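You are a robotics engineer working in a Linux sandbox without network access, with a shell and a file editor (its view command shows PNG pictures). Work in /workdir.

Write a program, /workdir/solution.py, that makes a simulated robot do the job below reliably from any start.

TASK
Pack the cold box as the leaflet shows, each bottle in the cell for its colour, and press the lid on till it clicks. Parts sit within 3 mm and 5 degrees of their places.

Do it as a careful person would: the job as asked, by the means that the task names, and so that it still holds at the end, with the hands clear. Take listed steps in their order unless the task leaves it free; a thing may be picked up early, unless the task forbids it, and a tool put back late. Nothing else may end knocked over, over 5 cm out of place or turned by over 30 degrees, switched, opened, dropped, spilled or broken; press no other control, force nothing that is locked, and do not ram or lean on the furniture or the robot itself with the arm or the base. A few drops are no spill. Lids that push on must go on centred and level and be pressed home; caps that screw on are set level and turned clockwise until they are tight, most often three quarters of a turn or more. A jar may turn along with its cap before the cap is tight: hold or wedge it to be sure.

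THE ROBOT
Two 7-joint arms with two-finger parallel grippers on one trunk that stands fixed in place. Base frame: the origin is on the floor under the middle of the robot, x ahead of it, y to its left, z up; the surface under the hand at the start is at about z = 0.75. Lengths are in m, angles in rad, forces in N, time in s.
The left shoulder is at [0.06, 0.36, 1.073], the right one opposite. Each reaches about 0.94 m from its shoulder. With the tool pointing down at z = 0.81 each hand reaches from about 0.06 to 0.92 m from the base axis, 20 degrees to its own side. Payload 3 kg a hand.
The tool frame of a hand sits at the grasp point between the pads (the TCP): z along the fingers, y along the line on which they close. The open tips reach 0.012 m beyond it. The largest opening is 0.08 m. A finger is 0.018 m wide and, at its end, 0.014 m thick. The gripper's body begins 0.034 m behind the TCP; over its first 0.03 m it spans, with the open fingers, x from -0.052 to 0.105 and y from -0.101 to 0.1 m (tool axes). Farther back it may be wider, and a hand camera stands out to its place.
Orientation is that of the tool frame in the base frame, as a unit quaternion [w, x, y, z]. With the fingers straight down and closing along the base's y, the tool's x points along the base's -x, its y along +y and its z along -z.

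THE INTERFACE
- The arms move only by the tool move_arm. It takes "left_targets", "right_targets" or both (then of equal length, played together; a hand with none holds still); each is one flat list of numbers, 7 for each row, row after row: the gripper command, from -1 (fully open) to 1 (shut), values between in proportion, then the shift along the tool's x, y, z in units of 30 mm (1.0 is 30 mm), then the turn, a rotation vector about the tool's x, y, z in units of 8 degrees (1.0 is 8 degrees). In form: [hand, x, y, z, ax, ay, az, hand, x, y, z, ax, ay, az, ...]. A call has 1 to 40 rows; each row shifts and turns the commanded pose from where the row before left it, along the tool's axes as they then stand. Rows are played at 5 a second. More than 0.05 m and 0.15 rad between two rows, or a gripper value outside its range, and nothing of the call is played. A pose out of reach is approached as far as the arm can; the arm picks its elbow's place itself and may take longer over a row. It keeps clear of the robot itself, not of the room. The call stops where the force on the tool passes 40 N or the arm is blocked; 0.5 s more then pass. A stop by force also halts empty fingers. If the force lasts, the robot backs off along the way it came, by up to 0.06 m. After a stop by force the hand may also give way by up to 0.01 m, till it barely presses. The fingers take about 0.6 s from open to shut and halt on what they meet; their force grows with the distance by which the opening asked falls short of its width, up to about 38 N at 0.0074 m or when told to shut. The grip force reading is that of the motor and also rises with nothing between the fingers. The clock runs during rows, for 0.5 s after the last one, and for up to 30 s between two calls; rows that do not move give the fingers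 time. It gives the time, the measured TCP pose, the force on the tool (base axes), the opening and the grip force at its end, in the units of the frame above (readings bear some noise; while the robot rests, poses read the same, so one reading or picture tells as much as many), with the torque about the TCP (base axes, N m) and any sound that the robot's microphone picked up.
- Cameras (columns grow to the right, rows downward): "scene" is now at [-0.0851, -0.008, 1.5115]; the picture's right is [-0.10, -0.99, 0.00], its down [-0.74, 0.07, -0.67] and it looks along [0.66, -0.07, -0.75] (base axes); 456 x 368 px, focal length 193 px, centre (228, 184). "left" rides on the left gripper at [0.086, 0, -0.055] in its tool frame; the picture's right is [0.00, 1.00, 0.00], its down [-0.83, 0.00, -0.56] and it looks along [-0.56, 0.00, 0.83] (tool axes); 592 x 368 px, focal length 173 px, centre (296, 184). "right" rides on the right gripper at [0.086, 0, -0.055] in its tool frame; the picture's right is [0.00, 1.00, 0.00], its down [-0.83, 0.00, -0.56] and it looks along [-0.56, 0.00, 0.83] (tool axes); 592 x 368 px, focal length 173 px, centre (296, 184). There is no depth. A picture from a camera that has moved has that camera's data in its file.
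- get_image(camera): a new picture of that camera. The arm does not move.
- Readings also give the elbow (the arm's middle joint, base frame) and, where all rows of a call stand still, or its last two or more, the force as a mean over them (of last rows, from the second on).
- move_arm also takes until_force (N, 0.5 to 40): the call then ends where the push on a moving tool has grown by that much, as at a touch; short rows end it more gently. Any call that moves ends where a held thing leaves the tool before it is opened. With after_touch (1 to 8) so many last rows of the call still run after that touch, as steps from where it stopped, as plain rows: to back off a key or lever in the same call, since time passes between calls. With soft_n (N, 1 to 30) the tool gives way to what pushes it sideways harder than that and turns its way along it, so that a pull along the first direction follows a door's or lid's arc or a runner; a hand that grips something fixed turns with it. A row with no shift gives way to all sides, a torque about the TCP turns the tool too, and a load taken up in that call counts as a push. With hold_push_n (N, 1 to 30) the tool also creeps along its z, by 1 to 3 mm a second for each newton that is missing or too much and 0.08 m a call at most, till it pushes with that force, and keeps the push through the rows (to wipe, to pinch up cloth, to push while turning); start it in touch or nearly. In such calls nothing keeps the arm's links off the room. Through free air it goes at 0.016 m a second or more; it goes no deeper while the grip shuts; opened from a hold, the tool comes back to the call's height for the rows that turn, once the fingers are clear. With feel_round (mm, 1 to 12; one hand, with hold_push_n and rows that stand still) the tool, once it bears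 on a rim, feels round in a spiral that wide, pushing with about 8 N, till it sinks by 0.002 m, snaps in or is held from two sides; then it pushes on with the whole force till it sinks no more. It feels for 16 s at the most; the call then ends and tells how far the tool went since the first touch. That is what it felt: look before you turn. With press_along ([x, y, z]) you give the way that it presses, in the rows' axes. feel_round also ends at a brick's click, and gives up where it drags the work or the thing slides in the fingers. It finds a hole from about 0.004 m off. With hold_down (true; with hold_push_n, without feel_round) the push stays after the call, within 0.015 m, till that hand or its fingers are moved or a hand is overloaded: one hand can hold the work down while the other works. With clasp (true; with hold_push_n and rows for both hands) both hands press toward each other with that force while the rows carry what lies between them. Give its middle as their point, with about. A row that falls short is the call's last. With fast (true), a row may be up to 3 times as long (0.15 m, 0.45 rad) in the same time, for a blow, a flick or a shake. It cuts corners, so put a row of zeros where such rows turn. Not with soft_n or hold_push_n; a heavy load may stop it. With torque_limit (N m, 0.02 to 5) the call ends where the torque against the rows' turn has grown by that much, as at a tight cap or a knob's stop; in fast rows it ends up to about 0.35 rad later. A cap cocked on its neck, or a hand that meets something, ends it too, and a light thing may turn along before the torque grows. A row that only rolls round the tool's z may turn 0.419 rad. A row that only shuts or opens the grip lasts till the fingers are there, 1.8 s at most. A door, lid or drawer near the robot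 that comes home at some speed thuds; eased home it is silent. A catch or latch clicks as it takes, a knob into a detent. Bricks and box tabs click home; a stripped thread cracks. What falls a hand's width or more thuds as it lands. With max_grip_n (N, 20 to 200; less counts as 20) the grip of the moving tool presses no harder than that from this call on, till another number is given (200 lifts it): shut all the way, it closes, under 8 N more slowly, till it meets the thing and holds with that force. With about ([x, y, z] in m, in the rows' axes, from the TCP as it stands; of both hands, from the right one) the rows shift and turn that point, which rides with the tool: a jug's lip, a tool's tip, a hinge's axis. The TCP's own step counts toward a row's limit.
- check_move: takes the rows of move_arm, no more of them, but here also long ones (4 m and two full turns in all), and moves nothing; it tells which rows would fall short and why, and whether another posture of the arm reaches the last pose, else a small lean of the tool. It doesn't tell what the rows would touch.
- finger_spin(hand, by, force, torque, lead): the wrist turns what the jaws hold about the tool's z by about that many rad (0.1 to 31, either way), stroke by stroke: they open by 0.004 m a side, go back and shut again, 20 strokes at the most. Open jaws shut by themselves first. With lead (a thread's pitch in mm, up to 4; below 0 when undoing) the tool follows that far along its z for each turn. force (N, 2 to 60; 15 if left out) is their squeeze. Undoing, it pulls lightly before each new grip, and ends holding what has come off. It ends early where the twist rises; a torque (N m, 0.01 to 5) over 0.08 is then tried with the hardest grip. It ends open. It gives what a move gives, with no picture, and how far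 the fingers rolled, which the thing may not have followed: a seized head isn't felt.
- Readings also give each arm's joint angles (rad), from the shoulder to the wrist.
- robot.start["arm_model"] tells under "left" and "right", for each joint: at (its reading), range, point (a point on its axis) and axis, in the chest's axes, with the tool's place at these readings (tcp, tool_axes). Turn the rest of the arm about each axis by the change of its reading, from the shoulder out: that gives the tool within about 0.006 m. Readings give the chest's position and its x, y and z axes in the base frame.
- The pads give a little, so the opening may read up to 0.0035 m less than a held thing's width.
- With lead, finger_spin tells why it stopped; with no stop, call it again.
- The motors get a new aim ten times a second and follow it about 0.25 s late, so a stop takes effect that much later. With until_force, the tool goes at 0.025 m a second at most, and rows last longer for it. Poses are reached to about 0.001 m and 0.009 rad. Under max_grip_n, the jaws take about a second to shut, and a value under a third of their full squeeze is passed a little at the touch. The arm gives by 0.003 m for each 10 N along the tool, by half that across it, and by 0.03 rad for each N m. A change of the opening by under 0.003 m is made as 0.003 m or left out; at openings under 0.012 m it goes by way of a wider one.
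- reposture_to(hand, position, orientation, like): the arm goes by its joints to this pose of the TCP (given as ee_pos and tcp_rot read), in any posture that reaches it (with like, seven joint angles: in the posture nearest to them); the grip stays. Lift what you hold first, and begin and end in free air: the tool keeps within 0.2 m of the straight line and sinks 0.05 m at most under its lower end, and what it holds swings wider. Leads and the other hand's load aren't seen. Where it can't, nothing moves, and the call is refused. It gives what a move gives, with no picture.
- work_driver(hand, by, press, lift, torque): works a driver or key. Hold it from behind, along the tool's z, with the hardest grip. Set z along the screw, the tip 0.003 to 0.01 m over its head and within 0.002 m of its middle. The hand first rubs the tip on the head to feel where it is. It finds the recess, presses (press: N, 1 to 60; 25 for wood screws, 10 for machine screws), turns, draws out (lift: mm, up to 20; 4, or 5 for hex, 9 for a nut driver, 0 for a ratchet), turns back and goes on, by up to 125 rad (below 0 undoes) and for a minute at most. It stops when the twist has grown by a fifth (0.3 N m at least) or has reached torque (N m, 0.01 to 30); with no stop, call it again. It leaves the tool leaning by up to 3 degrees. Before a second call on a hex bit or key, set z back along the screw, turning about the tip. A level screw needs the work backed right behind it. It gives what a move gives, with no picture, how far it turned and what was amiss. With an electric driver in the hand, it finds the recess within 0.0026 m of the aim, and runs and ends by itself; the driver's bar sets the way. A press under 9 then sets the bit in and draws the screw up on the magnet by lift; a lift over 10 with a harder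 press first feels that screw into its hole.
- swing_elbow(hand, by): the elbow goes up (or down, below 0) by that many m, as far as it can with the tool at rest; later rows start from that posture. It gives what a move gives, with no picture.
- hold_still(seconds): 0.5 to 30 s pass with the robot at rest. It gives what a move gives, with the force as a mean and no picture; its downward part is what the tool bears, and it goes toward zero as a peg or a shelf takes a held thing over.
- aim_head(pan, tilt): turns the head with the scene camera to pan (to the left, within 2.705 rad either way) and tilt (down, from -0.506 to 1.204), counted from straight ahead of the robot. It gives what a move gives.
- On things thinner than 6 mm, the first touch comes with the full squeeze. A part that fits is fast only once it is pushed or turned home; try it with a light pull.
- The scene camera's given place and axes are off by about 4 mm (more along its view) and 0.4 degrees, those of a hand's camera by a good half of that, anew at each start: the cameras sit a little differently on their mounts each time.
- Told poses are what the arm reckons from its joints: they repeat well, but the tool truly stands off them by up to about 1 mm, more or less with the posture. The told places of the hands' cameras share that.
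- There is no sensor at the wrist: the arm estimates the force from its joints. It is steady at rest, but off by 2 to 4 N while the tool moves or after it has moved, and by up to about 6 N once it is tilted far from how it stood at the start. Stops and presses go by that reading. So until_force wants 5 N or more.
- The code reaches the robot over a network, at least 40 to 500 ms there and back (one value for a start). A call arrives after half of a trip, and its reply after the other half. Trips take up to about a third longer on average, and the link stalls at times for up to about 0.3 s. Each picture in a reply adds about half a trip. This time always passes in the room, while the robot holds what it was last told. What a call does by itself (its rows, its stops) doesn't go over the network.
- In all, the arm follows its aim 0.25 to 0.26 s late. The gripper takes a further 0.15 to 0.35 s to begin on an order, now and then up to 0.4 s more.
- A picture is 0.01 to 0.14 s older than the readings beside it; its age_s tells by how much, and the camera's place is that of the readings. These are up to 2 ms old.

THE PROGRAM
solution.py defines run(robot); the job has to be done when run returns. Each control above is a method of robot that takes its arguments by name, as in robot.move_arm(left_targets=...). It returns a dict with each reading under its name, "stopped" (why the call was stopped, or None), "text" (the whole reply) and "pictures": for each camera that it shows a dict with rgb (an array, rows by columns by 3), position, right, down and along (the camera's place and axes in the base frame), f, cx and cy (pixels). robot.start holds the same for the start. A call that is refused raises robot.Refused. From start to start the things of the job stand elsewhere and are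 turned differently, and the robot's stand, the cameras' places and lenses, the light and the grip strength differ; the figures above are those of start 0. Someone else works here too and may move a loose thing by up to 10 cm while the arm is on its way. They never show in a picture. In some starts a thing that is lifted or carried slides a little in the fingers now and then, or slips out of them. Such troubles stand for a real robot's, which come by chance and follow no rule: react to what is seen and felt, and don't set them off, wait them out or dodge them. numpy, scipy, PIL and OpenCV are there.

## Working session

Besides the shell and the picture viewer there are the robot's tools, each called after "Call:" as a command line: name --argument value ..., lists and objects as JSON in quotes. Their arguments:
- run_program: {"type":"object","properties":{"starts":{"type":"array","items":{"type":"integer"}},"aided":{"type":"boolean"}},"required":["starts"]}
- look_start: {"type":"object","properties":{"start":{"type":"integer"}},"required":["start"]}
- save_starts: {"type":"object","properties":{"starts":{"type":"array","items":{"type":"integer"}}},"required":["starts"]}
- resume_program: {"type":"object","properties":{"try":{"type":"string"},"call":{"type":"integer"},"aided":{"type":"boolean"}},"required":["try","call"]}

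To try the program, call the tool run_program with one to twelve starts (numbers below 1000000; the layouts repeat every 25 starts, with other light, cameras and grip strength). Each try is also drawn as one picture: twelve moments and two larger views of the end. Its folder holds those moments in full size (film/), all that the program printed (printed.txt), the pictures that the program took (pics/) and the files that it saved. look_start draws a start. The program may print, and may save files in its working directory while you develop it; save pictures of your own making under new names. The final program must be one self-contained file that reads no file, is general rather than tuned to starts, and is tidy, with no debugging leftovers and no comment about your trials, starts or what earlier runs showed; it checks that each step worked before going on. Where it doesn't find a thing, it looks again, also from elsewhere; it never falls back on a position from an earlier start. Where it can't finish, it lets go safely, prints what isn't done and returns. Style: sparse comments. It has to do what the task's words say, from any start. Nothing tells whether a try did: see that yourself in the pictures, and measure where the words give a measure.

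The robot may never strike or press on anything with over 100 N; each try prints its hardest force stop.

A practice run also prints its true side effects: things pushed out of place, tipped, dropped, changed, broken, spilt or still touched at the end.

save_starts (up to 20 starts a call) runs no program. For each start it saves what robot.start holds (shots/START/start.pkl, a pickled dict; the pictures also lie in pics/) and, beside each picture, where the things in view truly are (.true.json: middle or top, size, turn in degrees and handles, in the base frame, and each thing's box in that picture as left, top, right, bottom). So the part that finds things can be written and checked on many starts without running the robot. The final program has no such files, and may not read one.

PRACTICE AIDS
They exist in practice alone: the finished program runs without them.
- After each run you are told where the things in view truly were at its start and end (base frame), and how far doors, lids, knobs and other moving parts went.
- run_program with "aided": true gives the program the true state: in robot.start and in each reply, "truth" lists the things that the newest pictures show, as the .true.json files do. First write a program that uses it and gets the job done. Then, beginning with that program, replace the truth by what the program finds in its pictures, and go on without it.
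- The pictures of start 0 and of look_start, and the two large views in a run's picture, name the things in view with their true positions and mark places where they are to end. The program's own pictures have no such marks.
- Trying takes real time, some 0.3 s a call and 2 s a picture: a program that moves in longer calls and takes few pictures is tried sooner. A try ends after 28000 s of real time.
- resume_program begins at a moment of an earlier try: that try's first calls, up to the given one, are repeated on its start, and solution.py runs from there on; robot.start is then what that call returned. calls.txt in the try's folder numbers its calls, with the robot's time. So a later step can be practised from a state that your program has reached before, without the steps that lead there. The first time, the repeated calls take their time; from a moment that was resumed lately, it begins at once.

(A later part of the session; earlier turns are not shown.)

```bash
cd /workdir/dev; cat p2_arm.py p3_see.py
```

```text
# ---------------------------------------------------------------- arms

EYE = pose((0.086, 0, -0.055), np.array([[0, 1, 0], [-0.8268, 0, -0.5624], [-0.5624, 0, 0.8268]]).T)
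WIDE = 0.08
PARKED = 0.6
ROW_UNITS = np.repeat([0.03, np.radians(8)], 3)
PALM = np.vstack([skin(-0.021, 0.021, -0.101, 0.101, -0.050, -0.0345, 0.011),
                  skin(-0.032, 0.032, -0.104, 0.104, -0.125, -0.058, 0.023),
                  skin(0.068, 0.105, -0.018, 0.018, -0.075, -0.036, 0.013),
                  skin(0.03, 0.07, -0.008, 0.008, -0.095, -0.062, 0.02)])
FINGER = np.array([(x, y, z) for z, w, y0, y1 in ((0.012, 0.009, 0.002, 0.014), (0.003, 0.009, 0, 0.015),
                                                  (-0.007, 0.0095, 0.002, 0.016), (-0.017, 0.0105, 0.008, 0.022),
                                                  (-0.027, 0.0105, 0.012, 0.027))
                   for x in (-w, 0, w) for y in (y0, (y0 + y1) / 2, y1)])


def hand_points(opening):
    finger = FINGER + (0, opening / 2, 0)
    return np.vstack([PALM, finger, finger * (1, -1, 1)])


def finger_solids(opening):
    w = opening / 2
    return np.array([block(-0.0105, 0.0105, s * (w + y0), s * (w + y1), z0, z1) for s in (1, -1)
                     for y0, y1, z0, z1 in ((0, 0.015, -0.012, 0.012), (0.005, 0.027, -0.04, -0.008))])


class Arm:
    def __init__(self, robot, side):
        self.robot, self.side = robot, side
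        self.sign = 1 if side == 'left' else -1
        start = robot.start
        model = start['arm_model'][side]
        chest = pose(start['chest position'], np.array(start['chest axes'], float).T)
        self.zero, self.range = np.array(model['at']), np.array(model['range'])
        self.points = carry(chest, model['point'])
        self.axes = unit(np.array(model['axis']) @ chest[:3, :3].T)
        self.tool = chest @ pose(model['tcp'], np.array(model['tool_axes']).T)
        self.shoulder = self.points[0]
        self.keep_out = Thing('arm', flat(*self.shoulder * (1, -1, 1), -PARKED * self.sign))
        self.shunned = []
        self.camera = Camera(side)
        self.heard = ''
        self.read(start)
        self.aim, self.samples = self.at, 1
        self.width = WIDE
        self.load = None
        self.hold = None
        self.parked = False

    def read(self, reply):
        w, x, y, z = reply[self.side + '_tcp_rot']
        self.at = pose(reply[self.side + '_ee_pos'], Rotation.from_quat([x, y, z, w]).as_matrix())
        self.joints = np.array(reply[self.side + '_joint angles'])
        self.force = np.array(reply[self.side + '_ft_force'])
        self.opening = reply[self.side + '_opening']
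        self.reply = reply
        self.heard += str(reply.get('heard', ''))

    def chain(self, q):
        """Tool axes and place, joint points and joint axes for rows of joint angles."""
        R, p = np.tile(np.eye(3), (len(q), 1, 1)), np.zeros((len(q), 3))
        points, axes = [], []
        for i in range(7):
            points.append(R @ self.points[i] + p)
            axes.append(R @ self.axes[i])
            R = R @ turn((q[:, i:i + 1] - self.zero[i]) * self.axes[i])
            p = points[-1] - R @ self.points[i]
        return R @ self.tool[:3, :3], R @ self.tool[:3, 3] + p, np.stack(points, 1), np.stack(axes, 1)

    def bearing(self, position):
        d = np.asarray(position) - self.shoulder
        return np.arctan2(d[..., 1], d[..., 0])

    def split(self, T):
        """The lean of tool poses, and their heading as the wrist gets there."""
        lean = swing_to(-T[..., :3, 2])
        centre = self.bearing(T[..., :3, 3]) + self.sign * self.range[6].mean()
        return lean, centre + wrap(yaw_of(turn(-lean) @ T[..., :3, :3] @ DOWN) - centre)

    def solve(self, poses):
        """Joint angles for tool poses with the elbow up, and how awkward each is (inf: out of reach)."""
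        poses = np.array(poses)
        bearing = self.bearing(poses[:, :3, 3])
        q = np.tile([0, 0.5, 0, 1.7, 0, 0.95, 0.0], (len(poses), 1))
        q[:, 0] = -self.sign * bearing
        q[:, 6] = self.sign * (self.split(poses)[1] - bearing)
        free = [0, 1, 3, 4, 5, 6]
        for _ in range(16):
            R, p, points, axes = self.chain(q)
            miss = np.c_[poses[:, :3, 3] - p, 0.3 * turn_of(poses[:, :3, :3] @ R.transpose(0, 2, 1))]
            J = np.concatenate([np.cross(axes, p[:, None] - points), 0.3 * axes], 2)[:, free]
            step = np.linalg.solve(J @ J.transpose(0, 2, 1) + 1e-4 * np.eye(6), J @ miss[..., None])[..., 0]
            q[:, free] += step / np.maximum(1, np.abs(step).max(1, keepdims=True) / 0.4)
            q[:, 3] = np.maximum(q[:, 3], 0.6)
        room = np.minimum(q - self.range[:, 0], self.range[:, 1] - q).min(1)
        cost = (4 * np.maximum(0, 1.1 - q[:, 3]) ** 2 + 6 * np.maximum(0, 0.5 - q[:, 5]) ** 2
                + 3 * np.maximum(0, 0.5 - room) ** 2 + 0.15 * q[:, 4] ** 2 + 0.03 * q[:, 6] ** 2)
        for T in self.shunned:
            cost += 3 * (np.abs(poses - T)[:, :3] * (1, 1, 1, 5) < 0.35).all((1, 2))
        cost[(np.linalg.norm(miss, axis=1) > 0.0005) | (room < 0.04) | (q[:, 5] < 0.15)] = np.inf
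        return q, cost

    def links(self, q):
        """Balls that cover the forearm and the wrist, for rows of joint angles: middles and radii."""
        _, tip, points, axes = self.chain(q)
        elbow, wrist, flange = points[:, 3], points[:, 5], points[:, 6]
        balls = [(elbow + t * (wrist - elbow), 0.065) for t in (0, 0.25, 0.5, 0.75)]
        balls += [(wrist + t * axes[:, 5], 0.055) for t in (-0.06, 0, 0.06)]
        balls += [(flange + t * unit(flange - tip), 0.05) for t in (0.035, 0.08, 0.13)]
        return np.vstack([b[0] for b in balls]), np.repeat([b[1] for b in balls], len(q))

    def between(self, A, B, step=0.04, angle=0.13):
        """Poses from A (left out) to B, turning the way round that the wrist allows."""
        (lean0, heading0), (lean1, heading1) = self.split(A), self.split(B)
        swept = np.linalg.norm(lean1 - lean0) + abs(heading1 - heading0)
        n = int(max(1, np.ceil(np.linalg.norm(B[:3, 3] - A[:3, 3]) / step), np.ceil(swept / angle)))
        return [pose(A[:3, 3] + t * (B[:3, 3] - A[:3, 3]),
                     turn(lean0 + t * (lean1 - lean0)) @ tool_axes(heading0 + t * (heading1 - heading0)))
                for t in np.arange(1, n + 1) / n]

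    def play(self, poses, **options):
        """Leads the tool through the poses. Returns why it was stopped, or None."""
        grip = float(np.clip(1 - 2 * self.width / WIDE, -1, 1))
        for first in range(0, len(poses), 40):
            way = [self.aim, *poses[first:first + 40]]
            steps = [untwist(inv(A) @ B) / ROW_UNITS for A, B in zip(way, way[1:])]
            rows = [float(v) for step in steps for v in (grip, *step)]
            self.read(self.robot.move_arm(**{self.side + '_targets': rows}, **options))
            stopped = self.reply['stopped'] or ('out of reach' if 'out of reach' in self.reply['text'] else None)
            self.track(way, stopped or '', free=not options)
            if stopped or self.short_of(way[-1], 0.02):
                return stopped or 'fell short'
        return None

    def track(self, way, stopped, free):
        """Keeps account of the commanded pose, about which the measured one scatters."""
        row = re.search(r"row (\d+).*on the row's line", stopped)
        off = untwist(inv(way[-1]) @ self.at)
        if row:
            A, B = way[int(row[1]) - 1:][:2]
            line = B[:3, 3] - A[:3, 3]
            share = np.clip(line @ (self.at[:3, 3] - A[:3, 3]) / (line @ line + 1e-12), 0, 1)
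            self.aim, self.samples = A @ twist(share * untwist(inv(A) @ B)), 2
        elif stopped or np.linalg.norm(off[:3]) > 0.006:
            self.aim, self.samples = self.at, 1
        elif not free or np.allclose(way[0], way[-1]):
            self.aim = way[-1]
        else:
            dev_off(self, way[-1], off)  #DEV
            self.samples = min(self.samples + 1, 6)
            self.aim = way[-1] @ twist(off / self.samples)

    def move(self, *goals, step=0.04, **options):
        poses = [self.aim]
        for goal in goals:
            poses += poses[1:][-1:] + self.between(poses[-1], goal, step)
        return self.play(poses[1:], **options)

    def short_of(self, T, slack=0.006):
        off = untwist(inv(T) @ self.at)
        return np.linalg.norm(off[:3]) > slack or np.linalg.norm(off[3:]) > 6 * slack

    def jaws(self, width):
        self.width = width
        self.play([self.aim] * 3)

    def rest(self):
        self.read(self.robot.hold_still(seconds=0.5))


# ---------------------------------------------------------------- pictures

class Camera:
    """What has been learnt of a camera: how it sits on its mount, and its colour cast."""

    def __init__(self, name):
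        self.name = name
        self.mount = np.eye(4)
        self.gains = np.ones(3, np.float32)
        self.known = False


MOUNT_SPREAD = [0.002, 0.002, 0.0045, 0.004, 0.004, 0.004]
STOUTNESS = 0.0005


def ramp(value, low, high):
    return np.clip((value - low) / (high - low), 0, 1)


# Middle and half-width of the hue, and the least saturation.
HUES = {'pink': (338, 17, 0.36), 'green': (122, 26, 0.36), 'yellow': (45, 10, 0.70), 'blue': (208, 16, 0.50),
        'orange': (17, 10, 0.68), 'wood': (35, 13, 0.28)}
FLAVOURS = ('pink', 'green', 'yellow')


class View:
    def __init__(self, picture, camera, opening=None):
        axes = np.array([picture['right'], picture['down'], picture['along']], float).T
        self.told = pose(picture['position'], Rotation.from_matrix(axes).as_matrix())
        self.camera, self.opening = camera, opening
        self.f, self.centre = picture['f'], np.array([picture['cx'], picture['cy']])
        self.rgb = cv2.GaussianBlur(np.asarray(picture['rgb'])[..., :3].astype(np.float32), (0, 0), 0.5)
        self.size = np.array(self.rgb.shape[1::-1])
        self.tool = None if opening is None else self.told @ inv(EYE)
        self.usable = np.ones(self.rgb.shape[:2], np.float32)
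        if opening is not None:
            self.usable[int(self.centre[1] + 0.76 * self.f):] = 0
            for side in (1, -1):
                for part in (FINGER[:, 2] > -0.01, FINGER[:, 2] < 0):
                    points = np.vstack([FINGER[part], FINGER[part] - (0, 0, 0.008)]) + (0, opening / 2, 0)
                    pixels = self.pixels(carry(inv(EYE), points * (1, side, 1)))
                    cv2.fillConvexPoly(self.usable, cv2.convexHull(pixels.round().astype(np.int32)), 0)
            self.usable = cv2.erode(self.usable, np.ones((13, 13)))
        self.usable[:3] = self.usable[-3:] = self.usable[:, :3] = self.usable[:, -3:] = 0

    @property
    def eye(self):
        return self.told @ self.camera.mount

    def pixels(self, local):
        ahead = local[..., 2:] > 0.02
        return np.where(ahead, self.centre + self.f * local[..., :2] / np.maximum(local[..., 2:], 0.02), -99.0)

    def project(self, points):
        return self.pixels(carry(inv(self.eye), points))

    @staticmethod
    def sample(image, pixels, method=cv2.INTER_LINEAR):
        spots = (pixels.reshape(-1, 2) - 0.5).astype(np.float32)
        count = len(spots)
        spots = np.vstack([spots, np.zeros((-count % 512 + 512, 2), np.float32)]).reshape(-1, 512, 2)
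        values = cv2.remap(image, spots, None, method).reshape(-1, *image.shape[2:])
        return values[:count].reshape(pixels.shape[:-1] + image.shape[2:])

    def colours(self, pale=1.0):
        """For each colour a picture that runs from 0 to 1 where that colour shows."""
        hue, saturation, value = cv2.split(cv2.cvtColor(self.rgb * self.camera.gains / 255, cv2.COLOR_RGB2HSV))
        lit = ramp(value, 0.05, 0.12) * self.usable
        maps = {name: lit * ramp(saturation / pale, least - 0.08, least + 0.04)
                * ramp(np.abs((hue - middle + 180) % 360 - 180), width + 3, width - 3)
                for name, (middle, width, least) in HUES.items()}
        maps['wood'] *= 1 - maps['yellow']
        maps['white'] = self.usable * ramp(saturation, 0.3, 0.2) * ramp(value, 0.25, 0.4)
        return maps

    def slopes(self, pixels, normals, reach, greys=1.0):
        """How fast the picture changes along each normal, in half pixels to just beyond reach; and the peaks."""
        steps = np.arange(-reach - 1.5, reach + 1.51, 0.5)
        across = pixels[:, None] + steps[:, None] * normals[:, None]
        along = normals[:, None, ::-1] * (1, -1)
        profile = sum(self.sample(self.rgb, across + k * along, cv2.INTER_CUBIC) for k in (-1.3, 0, 1.3)) / 3
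        profile = (2 - greys) * (profile - (1 - greys) * profile.mean(2, keepdims=True))
        slope = np.linalg.norm(profile[:, 2:] - profile[:, :-2], axis=2)
        return slope, (slope[:, 1:-1] >= slope[:, :-2]) & (slope[:, 1:-1] > slope[:, 2:])

    def find_edges(self, pixels, normals, reach, greys=1.0):
        """The offset along each normal to the likeliest edge within reach, and that edge's strength."""
        slope, peak = self.slopes(pixels, normals, reach, greys)
        steps = np.arange(-reach - 0.5, reach + 0.51, 0.5)
        merit = peak * np.sqrt(slope[:, 1:-1]) * np.exp(-0.5 * (steps / (0.7 * reach)) ** 2)
        row, best = np.arange(len(pixels)), merit.argmax(1)
        a, b, c = slope[row, best], slope[row, best + 1], slope[row, best + 2]
        return steps[best] + 0.25 * (a - c) / np.minimum(a - 2 * b + c, -1e-6), b * (merit.max(1) > 0)


def visible_edges(view, eye, shape, at, others):
    """Points on the shape's edges that the view shows, with their pixels and normals."""
    local = inv(eye) @ at
    seen_from = inv(local)[:3, 3]
    lines = shape.edges(seen_from)
    span = np.linalg.norm(lines[:, 1] - lines[:, 0], axis=1)
    spacing = max(0.002, 3 * np.linalg.norm(seen_from - shape.middle) / view.f)
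    counts = np.maximum(np.where(span > 0.008, shape.fewest, 1), span / spacing).astype(int)
    lines = np.repeat(lines, counts, axis=0)
    share = np.concatenate([(np.arange(n) + 0.5) / n for n in counts] + [np.zeros(0)])[:, None]
    points = lines[:, 0] + share * (lines[:, 1] - lines[:, 0])
    pixels = view.pixels(carry(local, points))
    along = view.pixels(carry(local, points + 1e-4 * unit(lines[:, 1] - lines[:, 0]))) - pixels
    keep = (view.sample(view.usable, pixels) > 0.99) & (np.linalg.norm(along, axis=1) > 1e-3)
    keep[keep] = ~hidden(seen_from, points[keep], shape.solids, -shape.shrink)
    for other in others:
        if keep.any():
            grown = -0.001 if other.kind in ('board', 'leaflet') else 0.0012
            keep[keep] = ~hidden(eye[:3, 3], carry(at, points[keep]), other.solids(), grown)
    return points[keep], pixels[keep], unit(along[keep])[:, ::-1] * (1, -1)


def worth(strength):
    return 0.6 * ramp(strength, 2.5, 7) + 0.4 * ramp(strength, 7, 25)


def best_shift(edges, effects):
    """A search over the unknowns, counted in their spreads, for the values that put most points on edges.

    Each row of edges marks the edges along one point's normal; effects tell how the unknowns move it.
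    """
    random = np.random.default_rng(0)
    _, sizes, ways = np.linalg.svd(effects / np.sqrt(len(effects)), full_matrices=False)
    ways, sizes = ways[sizes > 0.15], sizes[sizes > 0.15]
    moves = (2 * ways @ effects.T).astype(np.float32)
    rows, last = np.arange(len(edges)) * edges.shape[1], edges.shape[1] - 1
    trials = random.normal(size=(3000, len(ways))) * random.uniform(0.3, 1.3, (3000, 1))
    for blur, kept in ((1.5, 40), (1.2, 24), (1.0, 12), (0.8, 6), (0.7, 3), (0.6, 1)):
        table = np.zeros_like(edges)
        for k in range(-int(5 * blur), int(5 * blur) + 1):
            np.maximum(table, np.roll(edges, k, 1) * np.exp(-0.5 * (k / 2 / blur) ** 2), out=table)
        table[:, [0, -1]] = 0
        spots = np.clip(trials.astype(np.float32) @ moves + last / 2 + 0.5, 0, last).astype(int)
        scores = table.ravel()[rows + spots].sum(1) - 0.7 * (trials ** 2).sum(1)
        best = trials[np.argsort(-scores)[:kept]]
        steps = random.normal(size=(1200 // kept, *best.shape)) * np.minimum(0.5, 0.5 * blur / sizes)
        trials = np.vstack([best, *(best + steps)])
    return best[0] @ ways


class Fit:
    """Fits a shape's pose to the edges in some views, from a guess and its spread (in the shape's axes).

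    Given the pose as each view alone shows it (apart), it also fits the mount of the views' camera.
    """

    def __init__(self, shape, guess, spread, views, others=(), jitter=0.0003, apart=None, pivot=None):
        self.shape, self.guess, self.views, self.apart = shape, guess, views, apart
        self.pivot = shape.middle if pivot is None else pivot
        self.others = [o for o in others if o.kind != 'backdrop']
        sigma = [*spread, *(MOUNT_SPREAD if apart else [0] * 6)]
        for view in views:
            known = view.camera.known or apart
            sigma += [jitter] * 3 + [2 * jitter] * 3 if known else MOUNT_SPREAD
        sigma = np.array(sigma + [0 if shape is SHAPES['box'] else STOUTNESS]) + 1e-7
        self.x = np.zeros(len(sigma))
        if apart:
            self.x[12:-1] = np.concatenate([untwist(inv(v.told) @ guess @ inv(T) @ v.eye) for v, T in zip(views, apart)])
        else:
            self.search(sigma)
        for reach in (2.5, 2, 1.5, 1.5):
            H, g, hits = np.diag(sigma ** -2), -self.x / sigma ** 2, dict.fromkeys(views, np.zeros((2, 0)))
            for view, pixels, normals, J in self.samples():
                offset, strength = view.find_edges(pixels, normals, reach, self.shape.greys)
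                weight = ramp(strength, 2, 14) / (1 + (offset / (0.3 * reach)) ** 2) / 0.6 ** 2
                H += J.T @ (J * weight[:, None])
                g += J.T @ (weight * offset)
                hits[view] = np.array([ramp(strength, 2.5, 6), worth(strength)]) * ramp(np.abs(offset), 1.0, 0.6)
            self.x += np.linalg.solve(H, g)
        self.at, self.moved, self.mount = self.placed(), self.x[:6], twist(self.x[6:12])
        self.doubt = np.sqrt(np.diag(np.linalg.inv(H)))[:6]
        self.matches = [found.sum() / (len(found) + 5) for found, _ in hits.values()]
        hits = np.hstack([np.zeros((2, 0)), *hits.values()])
        self.count = hits.shape[1]
        self.match = hits[0].sum() / (self.count + 5)
        self.merit = hits[1].sum() - 0.3 * self.count - 0.5 * np.sum((self.moved / sigma[:6]) ** 2)

    def placed(self):
        centre = pose(self.pivot)
        return self.guess @ centre @ twist(self.x[:6]) @ inv(centre)

    def samples(self):
        """For each view: edge pixels, their normals, and how the unknowns move them along these."""
        at = self.placed()
        for k, view in enumerate(self.views):
            own = slice(12 + 6 * k, 18 + 6 * k)
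            eye = (view.told if self.apart else view.eye) @ twist(self.x[6:12] + self.x[own])
            points, pixels, normals = visible_edges(view, eye, self.shape, at, self.others)
            if len(points) > 3:
                local = inv(eye) @ at
                seen = carry(local, points)
                a = np.c_[normals, -(normals * seen[:, :2]).sum(1) / seen[:, 2]] * view.f / seen[:, 2:]
                J = np.zeros((len(points), len(self.x)))
                J[:, :3] = a @ (inv(eye) @ self.guess)[:3, :3]
                J[:, 3:6] = np.cross(points - self.pivot, a @ local[:3, :3])
                J[:, 6:12] = J[:, own] = -np.c_[a, np.cross(seen, a)]
                J[:, -1] = (a @ local[:3, :3] * self.shape.outward(points)).sum(1)
                yield view, pixels + self.x[-1] * J[:, -1:] * normals, normals, J

    def search(self, sigma):
        samples = list(self.samples())
        if samples:
            effects = np.vstack([J for *_, J in samples]) * sigma
            reach = int(np.clip(3 * np.percentile(np.linalg.norm(effects, axis=1), 80), 4, 30))
            slopes = [view.slopes(pixels, normals, reach, self.shape.greys) for view, pixels, normals, _ in samples]
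            edges = np.vstack([peak * worth(slope[:, 1:-1]) for slope, peak in slopes])
            thin = len(edges) // 300 + 1
            self.x += sigma * best_shift(edges[::thin], effects[::thin])


def best_fit(shape, guesses, spread, views, others=(), **options):
    return max((Fit(shape, guess, spread, views, others, **options) for guess in guesses), key=lambda f: f.merit)


class Plane:
    """A level grid of cells, for finding things by their look from above."""

    def __init__(self, frame, x0, x1, y0, y1, cell):
        self.frame, self.cell = frame, cell
        self.x, self.y = np.meshgrid(np.arange(x0, x1, cell), np.arange(y0, y1, cell))

    def points(self, z):
        return carry(self.frame, np.stack([self.x, self.y, np.full_like(self.x, z)], -1))

    def match(self, layer, spots, yaw):
        """For each cell, the layer's mean over the spots when they are turned by yaw and put there."""
        cells = np.round(np.asarray(spots)[:, :2] @ turn([0, 0, yaw])[:2, :2].T / self.cell).astype(int)
        half = np.abs(cells).max(0)
        kernel = np.zeros(2 * half[::-1] + 1, np.float32)
        np.add.at(kernel, (cells[:, 1] + half[1], cells[:, 0] + half[0]), 1 / len(cells))
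        return cv2.filter2D(layer.astype(np.float32), -1, kernel, borderType=cv2.BORDER_CONSTANT)

    def peaks(self, scores, yaws, z, count, apart):
        """The best poses in a stack of scores, one layer for each yaw."""
        scores, found = np.array(scores), []
        for _ in range(count):
            k, i, j = np.unravel_index(scores.argmax(), scores.shape)
            found.append((scores[k, i, j], self.frame @ flat(self.x[i, j], self.y[i, j], z, yaws[k])))
            near = np.hypot(self.x - self.x[i, j], self.y - self.y[i, j]) < apart
            for m in np.flatnonzero(np.abs(wrap(np.array(yaws) - yaws[k])) < 0.15):
                scores[m][near] = -9
        return found


def patch(x0, x1, y0, y1, step=0.01):
    return np.array(list(itertools.product(np.arange(x0, x1 + 1e-6, step), np.arange(y0, y1 + 1e-6, step))))


def find_board(views, table):
    """Likely places of the box, from the colours of the packing board and of what stands on it."""
    plane = Plane(np.eye(4), -0.2, 1.5, -1.2, 1.4, 0.008)
    maps = [view.colours() for view in views]

    def layer(colour, z):
        pixels = [view.project(plane.points(table + BOARD_THICK + z)) for view in views]
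        shows = sum(View.sample(m[colour], p) for m, p in zip(maps, pixels))
        return shows / (sum(View.sample(v.usable, p) for v, p in zip(views, pixels)) + 0.5)

    x0, x1, y0, y1 = BOARD_SPAN
    packs = [(x, y + d) for name, x, y, _ in HOLDERS if name == 'ice pack' for d in np.linspace(-0.04, 0.04, 9)]
    beyond = np.vstack([patch(x0, x1, y0 - 0.035, y0 - 0.015), patch(x1 + 0.015, x1 + 0.06, y0, y1)])
    wood, blue, white = layer('wood', 0), layer('blue', 0.075) + layer('blue', 0.045), layer('white', 0.075)
    terms = [(wood, patch(x0 + 0.1, x1 - 0.01, y0 + 0.01, -0.08), 1.0), (wood, beyond, -1.0), (blue, packs, 0.5),
             (blue, np.array(packs) + (0, 0.11), -0.25), (layer('orange', 0.075), [HOLDERS[-1][1:3]], 0.2),
             (white - layer('wood', 0.075), patch(-0.125, 0.125, -0.06, 0.06), 0.7)]
    yaws = np.radians(np.arange(-180, 1, 2.5))
    scores = [sum(w * plane.match(image, spots, yaw) for image, spots, w in terms) for yaw in yaws]
    return plane.peaks(scores, yaws, table + BOARD_THICK, 3, 0.03)
```

```bash
cd /workdir/dev; cat p4_move.py p5_find.py
```

```text
# ---------------------------------------------------------------- getting about

SIGHT = np.arccos(EYE[2, 2])


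def clearance(poses, points, things):
    return gap(np.vstack([carry(T, points) for T in poses]), things)


def arm_clearance(arm, poses, things):
    """How far the forearm and wrist stay from the things; -1 where a pose is out of reach."""
    q, cost = arm.solve(poses)
    if not np.isfinite(cost).all():
        return -1
    middles, radii = arm.links(q)
    return gap(middles, things + [arm.keep_out], radii)


def find_route(arm, start, goal, points, things):
    """Stops that lead the hand, given as points with its load, to the goal: above loose things where it can."""
    ends = [(T[:3, 3], arm_clearance(arm, [T], things)) for T in (start, goal)]
    marginal = [place for place, room in ends if room == -1]
    hand_room = min(0.02, clearance([start, goal], points, things) - 0.001)
    arm_room = min([0.02] + [room - 0.003 for _, room in ends if room > -1])

    def lifted(T, level):
        return raised(T, max(0, TABLE + level - carry(T, points)[:, 2].min()))

    def eased(T, by):
        out = (T[:3, 3] - arm.shoulder) * (1, 1, 0)
        return shifted(T, unit(out) * np.clip(0.48 - np.linalg.norm(out), -by, by))

    routes = [(-1 if np.allclose(start[:2], goal[:2], atol=0.02) else 6, [goal])]
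    for by, level in itertools.product((0, 0.08, 0.2), (0.075, 0.115, 0.15, 0.2, 0.27, 0.34)):
        a, b = lifted(start, level), lifted(goal, level)
        a2, b2, cost = eased(a, by), eased(b, by), 5 * by + (3 * level if level > 0.1 else 3)
        routes.append((cost, [a, a2, b2, b, goal]))
        routes.append((cost + 0.5, [a, a2, pose(a2[:3, 3], b[:3, :3]), b2, b, goal]))
        routes.append((cost + 0.6, [a, a2, pose(b2[:3, 3], a[:3, :3]), b2, b, goal]))
        if by:
            routes += [(cost + 1, [a, a2, b2, goal]), (cost + 1.1, [a2, b2, b, goal]), (cost + 2, [a2, b2, goal])]
    best = (np.inf, None)
    for cost, route in sorted(routes, key=lambda r: r[0]):
        if cost >= best[0]:
            break
        stops = [b for a, b in zip([start] + route, route) if not np.allclose(a, b, atol=1e-3)] or [goal]
        poses = [T for a, b in zip([start] + stops, stops) for T in arm.between(a, b, 0.02)]
        inner = [T for T in poses[::-2] if all(np.linalg.norm(T[:3, 3] - place) > 0.04 for place in marginal)]
        spare = arm_clearance(arm, inner, things) if inner else arm_room
        if spare >= min(arm_room, 0.004):
            room = clearance(poses, points, things)
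            cost += 200 * max(0, hand_room - room) + 100 * max(0, arm_room - spare)
            if room >= min(hand_room, 0.006) and cost < best[0]:
                best = (cost, stops)
    return best[1]


def viewpoints(arm, target, distance, heading, slant):
    """Tool poses whose camera sees the target about so, the best first. Slant is counted from above."""
    poses, costs = [], []
    for aside, steeper, farther, under in itertools.product(
            (0, 0.3, -0.3, 0.6, -0.6, 1.0, -1.0, 1.5, -1.5), (0, 0.2, -0.2, -0.45), (1, 1.2, 1.5), (0, 0.2, 0.4)):
        angle = slant - steeper
        sight = turn([0, 0, heading + aside]) @ (np.sin(angle), 0, -np.cos(angle))
        pitch = angle - SIGHT + under
        axes = tool_axes(heading + aside, pitch)
        poses.append(pose(target - distance * farther * sight - axes @ EYE[:3, 3], axes))
        costs.append((aside / 0.6) ** 2 + (steeper / 0.3) ** 2 + ((farther - 1) / 0.25) ** 2 + (pitch / 0.5) ** 2
                     + (under / 0.6) ** 2)
    costs = np.array(costs) + arm.solve(poses)[1]
    return [poses[k] for k in np.argsort(costs) if np.isfinite(costs[k])]


# ---------------------------------------------------------------- choosing grips

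class Grips:
    """How a kind of part may be taken: its width there, and the TCP's offsets and heights with their costs."""

    def __init__(self, width, offsets, heights, leans, spins=2, drops=(0,), gape=0.007, give=0.004):
        self.width, self.drops, self.gape, self.least = width, drops, gape, max(width - give, 0.4 * width)
        self.spins = [flat(0, 0, 0, 2 * np.pi * k / spins) for k in range(spins)]
        self.styles = [(pose((side * x, 0, z), tool_axes(0, np.radians(way * lean))),
                        x_cost + z_cost + min((lean / 35) ** 2, lean / 30))
                       for x, x_cost in offsets for side in ((1, -1) if x else (1,)) for z, z_cost in heights
                       for lean in leans for way in ((1, -1) if lean else (1,))]

    def holds(self, opening):
        return self.least < opening < self.width + 0.003


GRIPS = {
    'long divider': Grips(0.003, [(0, 0), (0.045, 1.5)], [(0.052, 0), (0.055, 0.3), (0.058, 1.0)],
                          (0, 8, 16, 24), drops=(0.028,)),
    'short divider': Grips(0.003, [(0, 0), (0.018, 0.8), (0.027, 1.2)], [(0.052, 0), (0.055, 0.3), (0.058, 1.0)],
                           (0, 10, 20, 30), drops=(0.019,)),
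    'ice pack': Grips(0.020, [(0, 0), (0.018, 0.4), (0.03, 1.0)], [(0.0795, 0), (0.082, 0.2)],
                      (0, 10, 20, 30, 40), drops=(0, 0.003, 0.006)),
    'logger': Grips(0.0146, [(0, 0), (0.003, 0.1)], [(0.082, 0), (0.085, 0.2)], (0, 12, 24, 36), 24,
                    drops=(0, 0.004, 0.008)),
    'bottle': Grips(0.0294, [(0, 0)], [(0.0865, 0)], (0, 12, 24, 36, 45, 54, 63, 72, 81, 90), 24, drops=(0, 0.004), gape=0.009),
    'lid': Grips(0.0252, [(0, 0), (0.015, 0.3), (0.028, 1.0)], [(0.0655, 0), (0.068, 0.2)], (0, 10, 20, 30, 40, 48),
                 gape=0.011, give=0.015),
}
LET_GO = 0.0035


class Plan:
    """One carry: the arm, the tool's pose on the part, the part's spin at the pick, and where it is to go."""

    def __init__(self, thing, arm, style, spin, target, drop, cost):
        self.thing, self.arm, self.style, self.spin = thing, arm, style, spin
        self.target, self.drop, self.cost = target, drop, cost
        self.hold = self.origin = None

    def grasp(self):
        return self.thing.at @ self.spin @ self.style

    def face(self, grasp):
        """Keeps the hand's heading as in this grasp, after a round thing was measured anew."""
        if isinstance(self.thing.shape, Round):
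            self.spin = flat(0, 0, 0, yaw_of(inv(self.thing.at) @ grasp @ inv(self.style)))


def plan_carry(thing, targets, arms, things, limit=np.inf):
    """The easiest way to take the thing to one of the targets, given as (pose, cost); or None."""
    grips = GRIPS[thing.kind]
    others = [t for t in things if t is not thing]
    wide, narrow = hand_points(grips.width + 2 * grips.gape), hand_points(grips.width + 2 * LET_GO)
    styles = np.array([s for s, _ in grips.styles])
    spins = np.array(grips.spins)
    places = np.array([T @ spin for T, _ in targets for spin in spins])
    place_costs = np.repeat([c for _, c in targets], len(spins))

    def reach(arm, poses):
        costs = np.full(poses.shape[:2], np.inf)
        upright = poses[..., 2, 2] < 0.05
        if upright.any():
            costs[upright] = arm.solve(poses[upright])[1]
        return costs

    def easiest(arm, poses, costs, points, among, least, drops):
        best = (np.inf, None, 0)
        for k in np.argsort(costs):
            if costs[k] >= best[0]:
                break
            for drop in drops:
                T = raised(poses[k], drop)
                room = clearance([T], points, among)
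                if room > least:
                    room = min(room, clearance([raised(T, h) for h in (0.012, 0.03, 0.06)], points, among))
                cost = costs[k] + 70 * (drop - drops[0]) + 100 * max(0, 0.006 - room)
                if room > least and cost < best[0]:
                    room = arm_clearance(arm, [T, raised(T, 0.09)], among)
                    cost += 100 * max(0, 0.015 - room)
                    if room > -0.008 and cost < best[0]:
                        best = (cost, k, drop)
        return best

    picks, puts = (thing.at @ spins)[None] @ styles[:, None], places[None] @ styles[:, None]
    options = []
    for arm in arms:
        pick_costs = reach(arm, picks)
        usable = np.isfinite(pick_costs).any(1)
        put_costs = np.full(puts.shape[:2], np.inf)
        put_costs[usable] = reach(arm, puts[usable]) + place_costs
        options += [(cost + pick_costs[i].min() + put_costs[i].min(), i, arm, pick_costs[i], put_costs[i])
                    for i, (_, cost) in enumerate(grips.styles)]
    plan = None
    for bound, i, arm, pick_costs, put_costs in sorted(options, key=lambda o: o[0]):
        if bound >= limit:
            break
        pick_cost, j, _ = easiest(arm, picks[i], pick_costs, wide, things, 0.002, (0,))
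        if j is not None:
            put_cost, k, drop = easiest(arm, puts[i], put_costs, narrow, others, 0.0012, grips.drops)
            cost = grips.styles[i][1] + pick_cost + put_cost
            if cost < limit:
                plan, limit = Plan(thing, arm, styles[i], spins[j], places[k], drop, cost), cost
    return plan


# ---------------------------------------------------------------- finding things

def in_sight(view, points, things):
    """The pixels of points, and which of them are in the picture with none of the things in the way."""
    pixels = view.project(points)
    seen = View.sample(view.usable, pixels) > 0.99
    for thing in things:
        if thing.kind != 'backdrop' and seen.any():
            seen[seen] = ~hidden(view.eye[:3, 3], points[seen], thing.solids(), -0.001)
    return pixels, seen


def shows_colour(view, thing, at, others):
    """How much of what the view has of a bottle, were it there, is in its colour. Other things pass."""
    if thing.kind != 'bottle':
        return 1.0
    pixels, seen = in_sight(view, carry(at, BOTTLE_CORE[BOTTLE_CORE[:, 2] > 0.06]), others)
    return View.sample(view.colours(pale=0.85)[thing.colour], pixels)[seen].mean() if seen.any() else 1.0


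def calibrate(box, views, things):
    """Learns a hand camera's mount from its views of the box, and returns the fit of the box."""
    camera = views[0].camera
    camera.mount, camera.known = np.eye(4), False
    spread = (0.008, 0.008, 0.003, 0.002, 0.002, 0.015)
    guess = max((Fit(box.shape, box.at, spread, [v], things) for v in views), key=lambda f: f.match).at
    apart = []
    for view in views:
        fit = best_fit(box.shape, [guess, box.at], spread, [view], things)
        apart.append(fit.at @ inv(view.eye @ twist(fit.x[12:18]) @ inv(view.eye) @ fit.at) @ fit.at)
    guess = flat(*guess[:2, 3], TABLE + BOARD_THICK, yaw_of(guess))
    for height in (0.02, 0.0006):
        fit = Fit(box.shape, guess, (0.01, 0.01, height, 0.001, 0.001, 0.03), views, things, apart=apart)
        dev('calib', height, fit.match, fit.x[2] * 1e3, fit.x[6:12] * 1e3)  #DEV
        camera.mount, apart = fit.mount, [fit.at] * len(views)
        if abs(fit.moved[2]) > 0.006:
            break
    camera.known = True
    learn_white(camera, box, views)
    return fit


def learn_white(camera, box, views):
    """Takes the camera's colour cast from the white box."""
    rim = np.vstack([np.linspace(a, b, 20) for a, b in outline(0.122, 0.0545, RIM)])
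    shades = []
    for view in views:
        pixels, seen = in_sight(view, carry(box.at, rim), [])
        shades += [s for s in View.sample(view.rgb, pixels)[seen] if s.min() > 25 and s.max() < 245]
    if len(shades) > 10:
        white = np.median(shades / np.mean(shades, axis=1, keepdims=True), axis=0)
        camera.gains = np.clip(1 / white, 0.75, 1.3).astype(np.float32)


def edge_picture(view, slack):
    """For each of eight directions, where the picture has an edge that runs so, give or take some pixels."""
    smooth = cv2.GaussianBlur(view.rgb, (0, 0), 0.7)
    gx, gy = (cv2.Sobel(smooth, -1, *order, scale=1 / 8) for order in ((1, 0), (0, 1)))
    xx, yy, xy = (gx * gx).sum(2), (gy * gy).sum(2), (gx * gy).sum(2)
    strength = ramp(np.hypot(xx - yy, 2 * xy) ** 0.25, 1.0, 2.4) * view.usable
    runs = np.arctan2(2 * xy, xx - yy) / 2 + np.pi / 2
    layers = [strength * ramp(np.abs(wrap(2 * (runs - k * np.pi / 8))) / 2, 0.4, 0.25) for k in range(8)]
    layers = np.stack([cv2.GaussianBlur(cv2.dilate(layer.astype(np.float32), np.ones((slack, slack))), (0, 0), 1.2)
                       for layer in layers], 2)
    return layers - 0.7 * layers.mean(2, keepdims=True)


def search_edges(lines, face, colour, plane, z, yaws, views, count, allowed):
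    """The places on the plane where the views best show these lines, and this colour at the face's points."""
    lines = np.array(lines, float)
    pieces = np.maximum(1, np.linalg.norm(lines[:, 1] - lines[:, 0], axis=1) // 0.04).astype(int)
    points = np.vstack([np.linspace(a, b, 2 * n + 1)[1::2] for (a, b), n in zip(lines, pieces)])
    ways = np.repeat(unit(lines[:, 1] - lines[:, 0]), pieces, axis=0)
    cells = plane.points(z)[allowed]
    total, shown, coloured, looked = np.zeros((4, len(yaws), len(cells)))
    for view in views:
        picture, tint, eye = edge_picture(view, 5), view.colours()[colour], inv(view.eye)
        origins = carry(eye, cells).astype(np.float32)[:, None]
        for k, yaw in enumerate(yaws):
            axes = (eye @ plane.frame @ flat(0, 0, 0, yaw))[:3, :3].T
            local = origins + (np.vstack([points, face]) @ axes).astype(np.float32)
            col, row = np.moveaxis(np.clip(view.pixels(local), 0, view.size - 1).astype(int), -1, 0)
            n, along = len(points), (ways @ axes).astype(np.float32)
            run = along[:, :2] * local[:, :n, 2:] - local[:, :n, :2] * along[:, 2:]
            layer = np.round(np.arctan2(run[..., 1], run[..., 0]) * 8 / np.pi).astype(int) % 8
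            total[k] += picture[row[:, :n], col[:, :n], layer].mean(1)
            shown[k] += view.usable[row[:, :n], col[:, :n]].mean(1)
            coloured[k] += tint[row[:, n:], col[:, n:]].mean(1)
            looked[k] += view.usable[row[:, n:], col[:, n:]].mean(1)
    scores = np.full((len(yaws), *allowed.shape), -9.0)
    scores[:, allowed] = total / (shown + 0.5) + 0.6 * coloured / (looked + 0.5)
    return [T for _, T in plane.peaks(scores, yaws, z, count, 0.025)]


def find_leaflet(board, views, things):
    plane, shape = Plane(board.at, -0.6, 0.7, 0.1, 0.45, 0.012), SHAPES['leaflet']
    face = carry(SLANT, np.insert(patch(-0.19, 0.19, -0.14, 0.14, 0.093), 2, 0, axis=1))
    guesses = search_edges(shape.lines, face, 'white', plane, -BOARD_THICK, np.radians(np.arange(-24, 25, 4)), views, 4,
                           np.ones(plane.x.shape, bool))
    return best_fit(shape, guesses, (0.012, 0.012, 0.002, 0.015, 0.003, 0.04), views, things)


# Where the leaflet's two bottle steps draw the left, middle and right bottle: across and up the sheet.
DRAWN_ROWS = ((1, ((-0.065, -0.016), (-0.0515, -0.019), (-0.038, -0.022))),
              (-1, ((0.0345, -0.023), (0.048, -0.026), (0.061, -0.029))))


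def read_leaflet(leaflet, view):
    """The bottles as (column, row, colour) in the leaflet's order; None where that isn't clear."""
    maps, cells = view.colours(pale=0.8), []
    spot, shifts = patch(-0.003, 0.003, -0.005, 0.005, 0.001), patch(-0.005, 0.005, -0.005, 0.005, 0.001)
    for row, drawn in DRAWN_ROWS:
        points = shifts[:, None, None] + np.array(drawn)[:, None] + spot
        pixels = view.project(carry(leaflet.at @ SLANT, np.insert(points, 2, 0, axis=3)))
        shares = np.stack([View.sample(maps[c], pixels).mean(2) for c in FLAVOURS], 2)
        ranked = np.sort(shares, axis=2)
        lead = ranked[..., -1] - ranked[..., -2]
        best = lead.sum(1).argmax()
        dev('read', shifts[best] * 1e3, lead[best] * 10)  #DEV
        if lead[best].min() < 0.3:
            return None
        cells += [(column, row, FLAVOURS[k]) for column, k in zip((-1, 0, 1), shares[best].argmax(1))]
    return cells


def find_lid(board, views, things):
    plane = Plane(board.at, -0.55, 0.55, -0.25, 0.2, 0.008)
    allowed = (np.abs(plane.x) > 0.19) | (np.abs(plane.y) > 0.12)
    for view in views:
        allowed &= View.sample(view.usable, view.project(plane.points(LID_BODY))) > 0
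    if not allowed.any():
        return None
    lines = outline(0.1342, 0.0666, LID_BODY) + outline(0.1342, 0.0666, 0) + outline(0.0444, 0.0126, LID_TOP)
    face = np.insert(patch(-0.11, 0.11, -0.045, 0.045, 0.044), 2, LID_BODY, axis=1)
    guesses = search_edges(lines, face, 'white', plane, 0, np.radians(np.arange(0, 180, 5)), views, 5, allowed)
    return best_fit(SHAPES['lid'], guesses, (0.01, 0.01, 0.004, 0.03, 0.03, 0.08), views, things)


def support(board, point):
    """The height of the board or the table at a point, in the box frame."""
    x, y, _ = np.moveaxis(carry(inv(board.at), point), -1, 0)
    x0, x1, y0, y1 = BOARD_SPAN
    return np.where((x > x0) & (x < x1) & (y > y0) & (y < y1), 0, -BOARD_THICK)


def levelled(T):
    """The same pose of a round thing, spun so that its y axis is level."""
    axis = T[:3, 2]
    return pose(T[:3, 3], turn([0, 0, np.arctan2(axis[1], axis[0])]) @ turn([0, tilt_of(T), 0]))


BOTTLE_CORE = np.array([(0, 0, z) for z in (0.008, 0.025, 0.045, 0.062, 0.075, 0.086)]
                       + [(r * np.cos(a), r * np.sin(a), z) for r, z in ((0.015, 0.01), (0.015, 0.055), (0.009, 0.085))
                          for a in np.arange(4) * np.pi / 2])


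def colour_volumes(plane, heights, views, things):
    """For each bottle colour, how well all views agree that a cell is filled with it."""
    points = np.stack([plane.points(z) for z in heights]).reshape(-1, 3)
    maps = [view.colours() for view in views]
    pixels = [view.project(points) for view in views]
    votes = {c: np.array([View.sample(m[c], p) for m, p in zip(maps, pixels)]) for c in (*FLAVOURS, 'white')}
    coloured = sum(votes[c] for c in FLAVOURS)
    likely = coloured.sum(0) > 0.9
    seen = np.zeros(coloured.shape, bool)
    seen[:, likely] = [in_sight(view, points[likely], things)[1] for view in views]
    volumes = {}
    for colour in FLAVOURS:
        weight = seen * np.clip(1 - 0.7 * (coloured - votes[colour]) - 0.4 * votes['white'], 0, 1)
        volumes[colour] = ((weight * votes[colour]).sum(0) / (weight.sum(0) + 0.4)).reshape(len(heights), *plane.x.shape)
    return volumes


def find_bottles(board, views, things, wanted):
    """Bottles of the wanted colours that stand, lean or lie among the other things, the clearest first."""
    plane = Plane(board.at, -0.6, 0.7, -0.27, 0.25, 0.006)
    heights = np.arange(-0.006, 0.1, plane.cell)
    volumes = colour_volumes(plane, heights, views, things)
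    stances = [np.eye(3)] + [turn([0, 0, yaw]) @ turn([0, tilt, 0]) for tilt in np.radians((30, 45, 60, 75, 90))
                             for yaw in np.arange(24) * np.pi / 12]
    shape, corner = SHAPES['bottle'], np.array([plane.x[0, 0], plane.y[0, 0], heights[0]])
    cells = np.stack(np.meshgrid(heights, plane.y[:, 0], plane.x[0], indexing='ij')[::-1], -1)
    wanted, found = list(wanted), []

    def candidates(colour):
        volume = volumes[colour]
        rows, cols = np.nonzero(volume[2:10].max(0) > 0.45)
        spots = np.c_[plane.x[rows, cols], plane.y[rows, cols], np.zeros(len(rows))]
        options = []
        for axes in stances if len(spots) else []:
            feet = spots - axes @ shape.middle
            feet[:, 2] = support(board, carry(board.at, feet * 0.5 + spots * 0.5)) + 0.0211 * np.hypot(*axes[:2, 2])
            index = np.round((feet[:, None] + BOTTLE_CORE @ axes.T - corner) / plane.cell).astype(int)[..., ::-1]
            scores = volume[tuple(np.moveaxis(np.clip(index, 0, np.array(volume.shape) - 1), -1, 0))].mean(1)
            options.append((scores.max() + 0.04 * (axes[2, 2] == 1), board.at @ pose(feet[scores.argmax()], axes)))
        return sorted(options, key=lambda o: -o[0])

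    while wanted:
        colour, options = max(((c, candidates(c)) for c in set(wanted)), key=lambda o: o[1][0][0] if o[1] else 0)
        if not options or options[0][0] < 0.45:
            break
        middle = carry(options[0][1], shape.middle)
        guesses = [T for score, T in options if score > 0.8 * options[0][0]
                   and np.linalg.norm(carry(T, shape.middle) - middle) < 0.04][:5]
        fit = max((fit_bottle(T, board, views, things + found, 0.005) for T in guesses), key=lambda f: f.merit)
        bottle = Thing('bottle', fit.at, colour)
        dev('bottle', colour, options[0][0], fit.match, carry(inv(board.at), bottle.middle()) * 1e3, np.degrees(tilt_of(fit.at)))  #DEV
        local = carry(inv(inv(board.at) @ fit.at), cells) - shape.middle
        for volume in volumes.values():
            volume[(np.hypot(local[..., 0], local[..., 1]) < 0.026) & (np.abs(local[..., 2]) < 0.052)] = 0
        if fit.match > 0.3:
            found.append(bottle)
            wanted.remove(colour)
    return found


def fit_bottle(guess, board, views, things, spread):
    """Fits a loose bottle; one that comes out about upright is taken to stand on the board or the table."""
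    shape = SHAPES['bottle']
    if tilt_of(guess) > 0.15:
        fit = Fit(shape, guess, (spread, spread, spread, 25 * spread, 25 * spread, 0), views, things)
        if tilt_of(fit.at) > 0.25:
            fit.at = levelled(fit.at)
            return fit
        guess = fit.at
    x, y, _ = carry(inv(board.at), carry(guess, shape.middle))
    standing = board.at @ flat(x, y, support(board, guess[:3, 3]))
    return Fit(shape, standing, (spread, spread, 0.001, 0.01, 0.01, 0), views, things)
```

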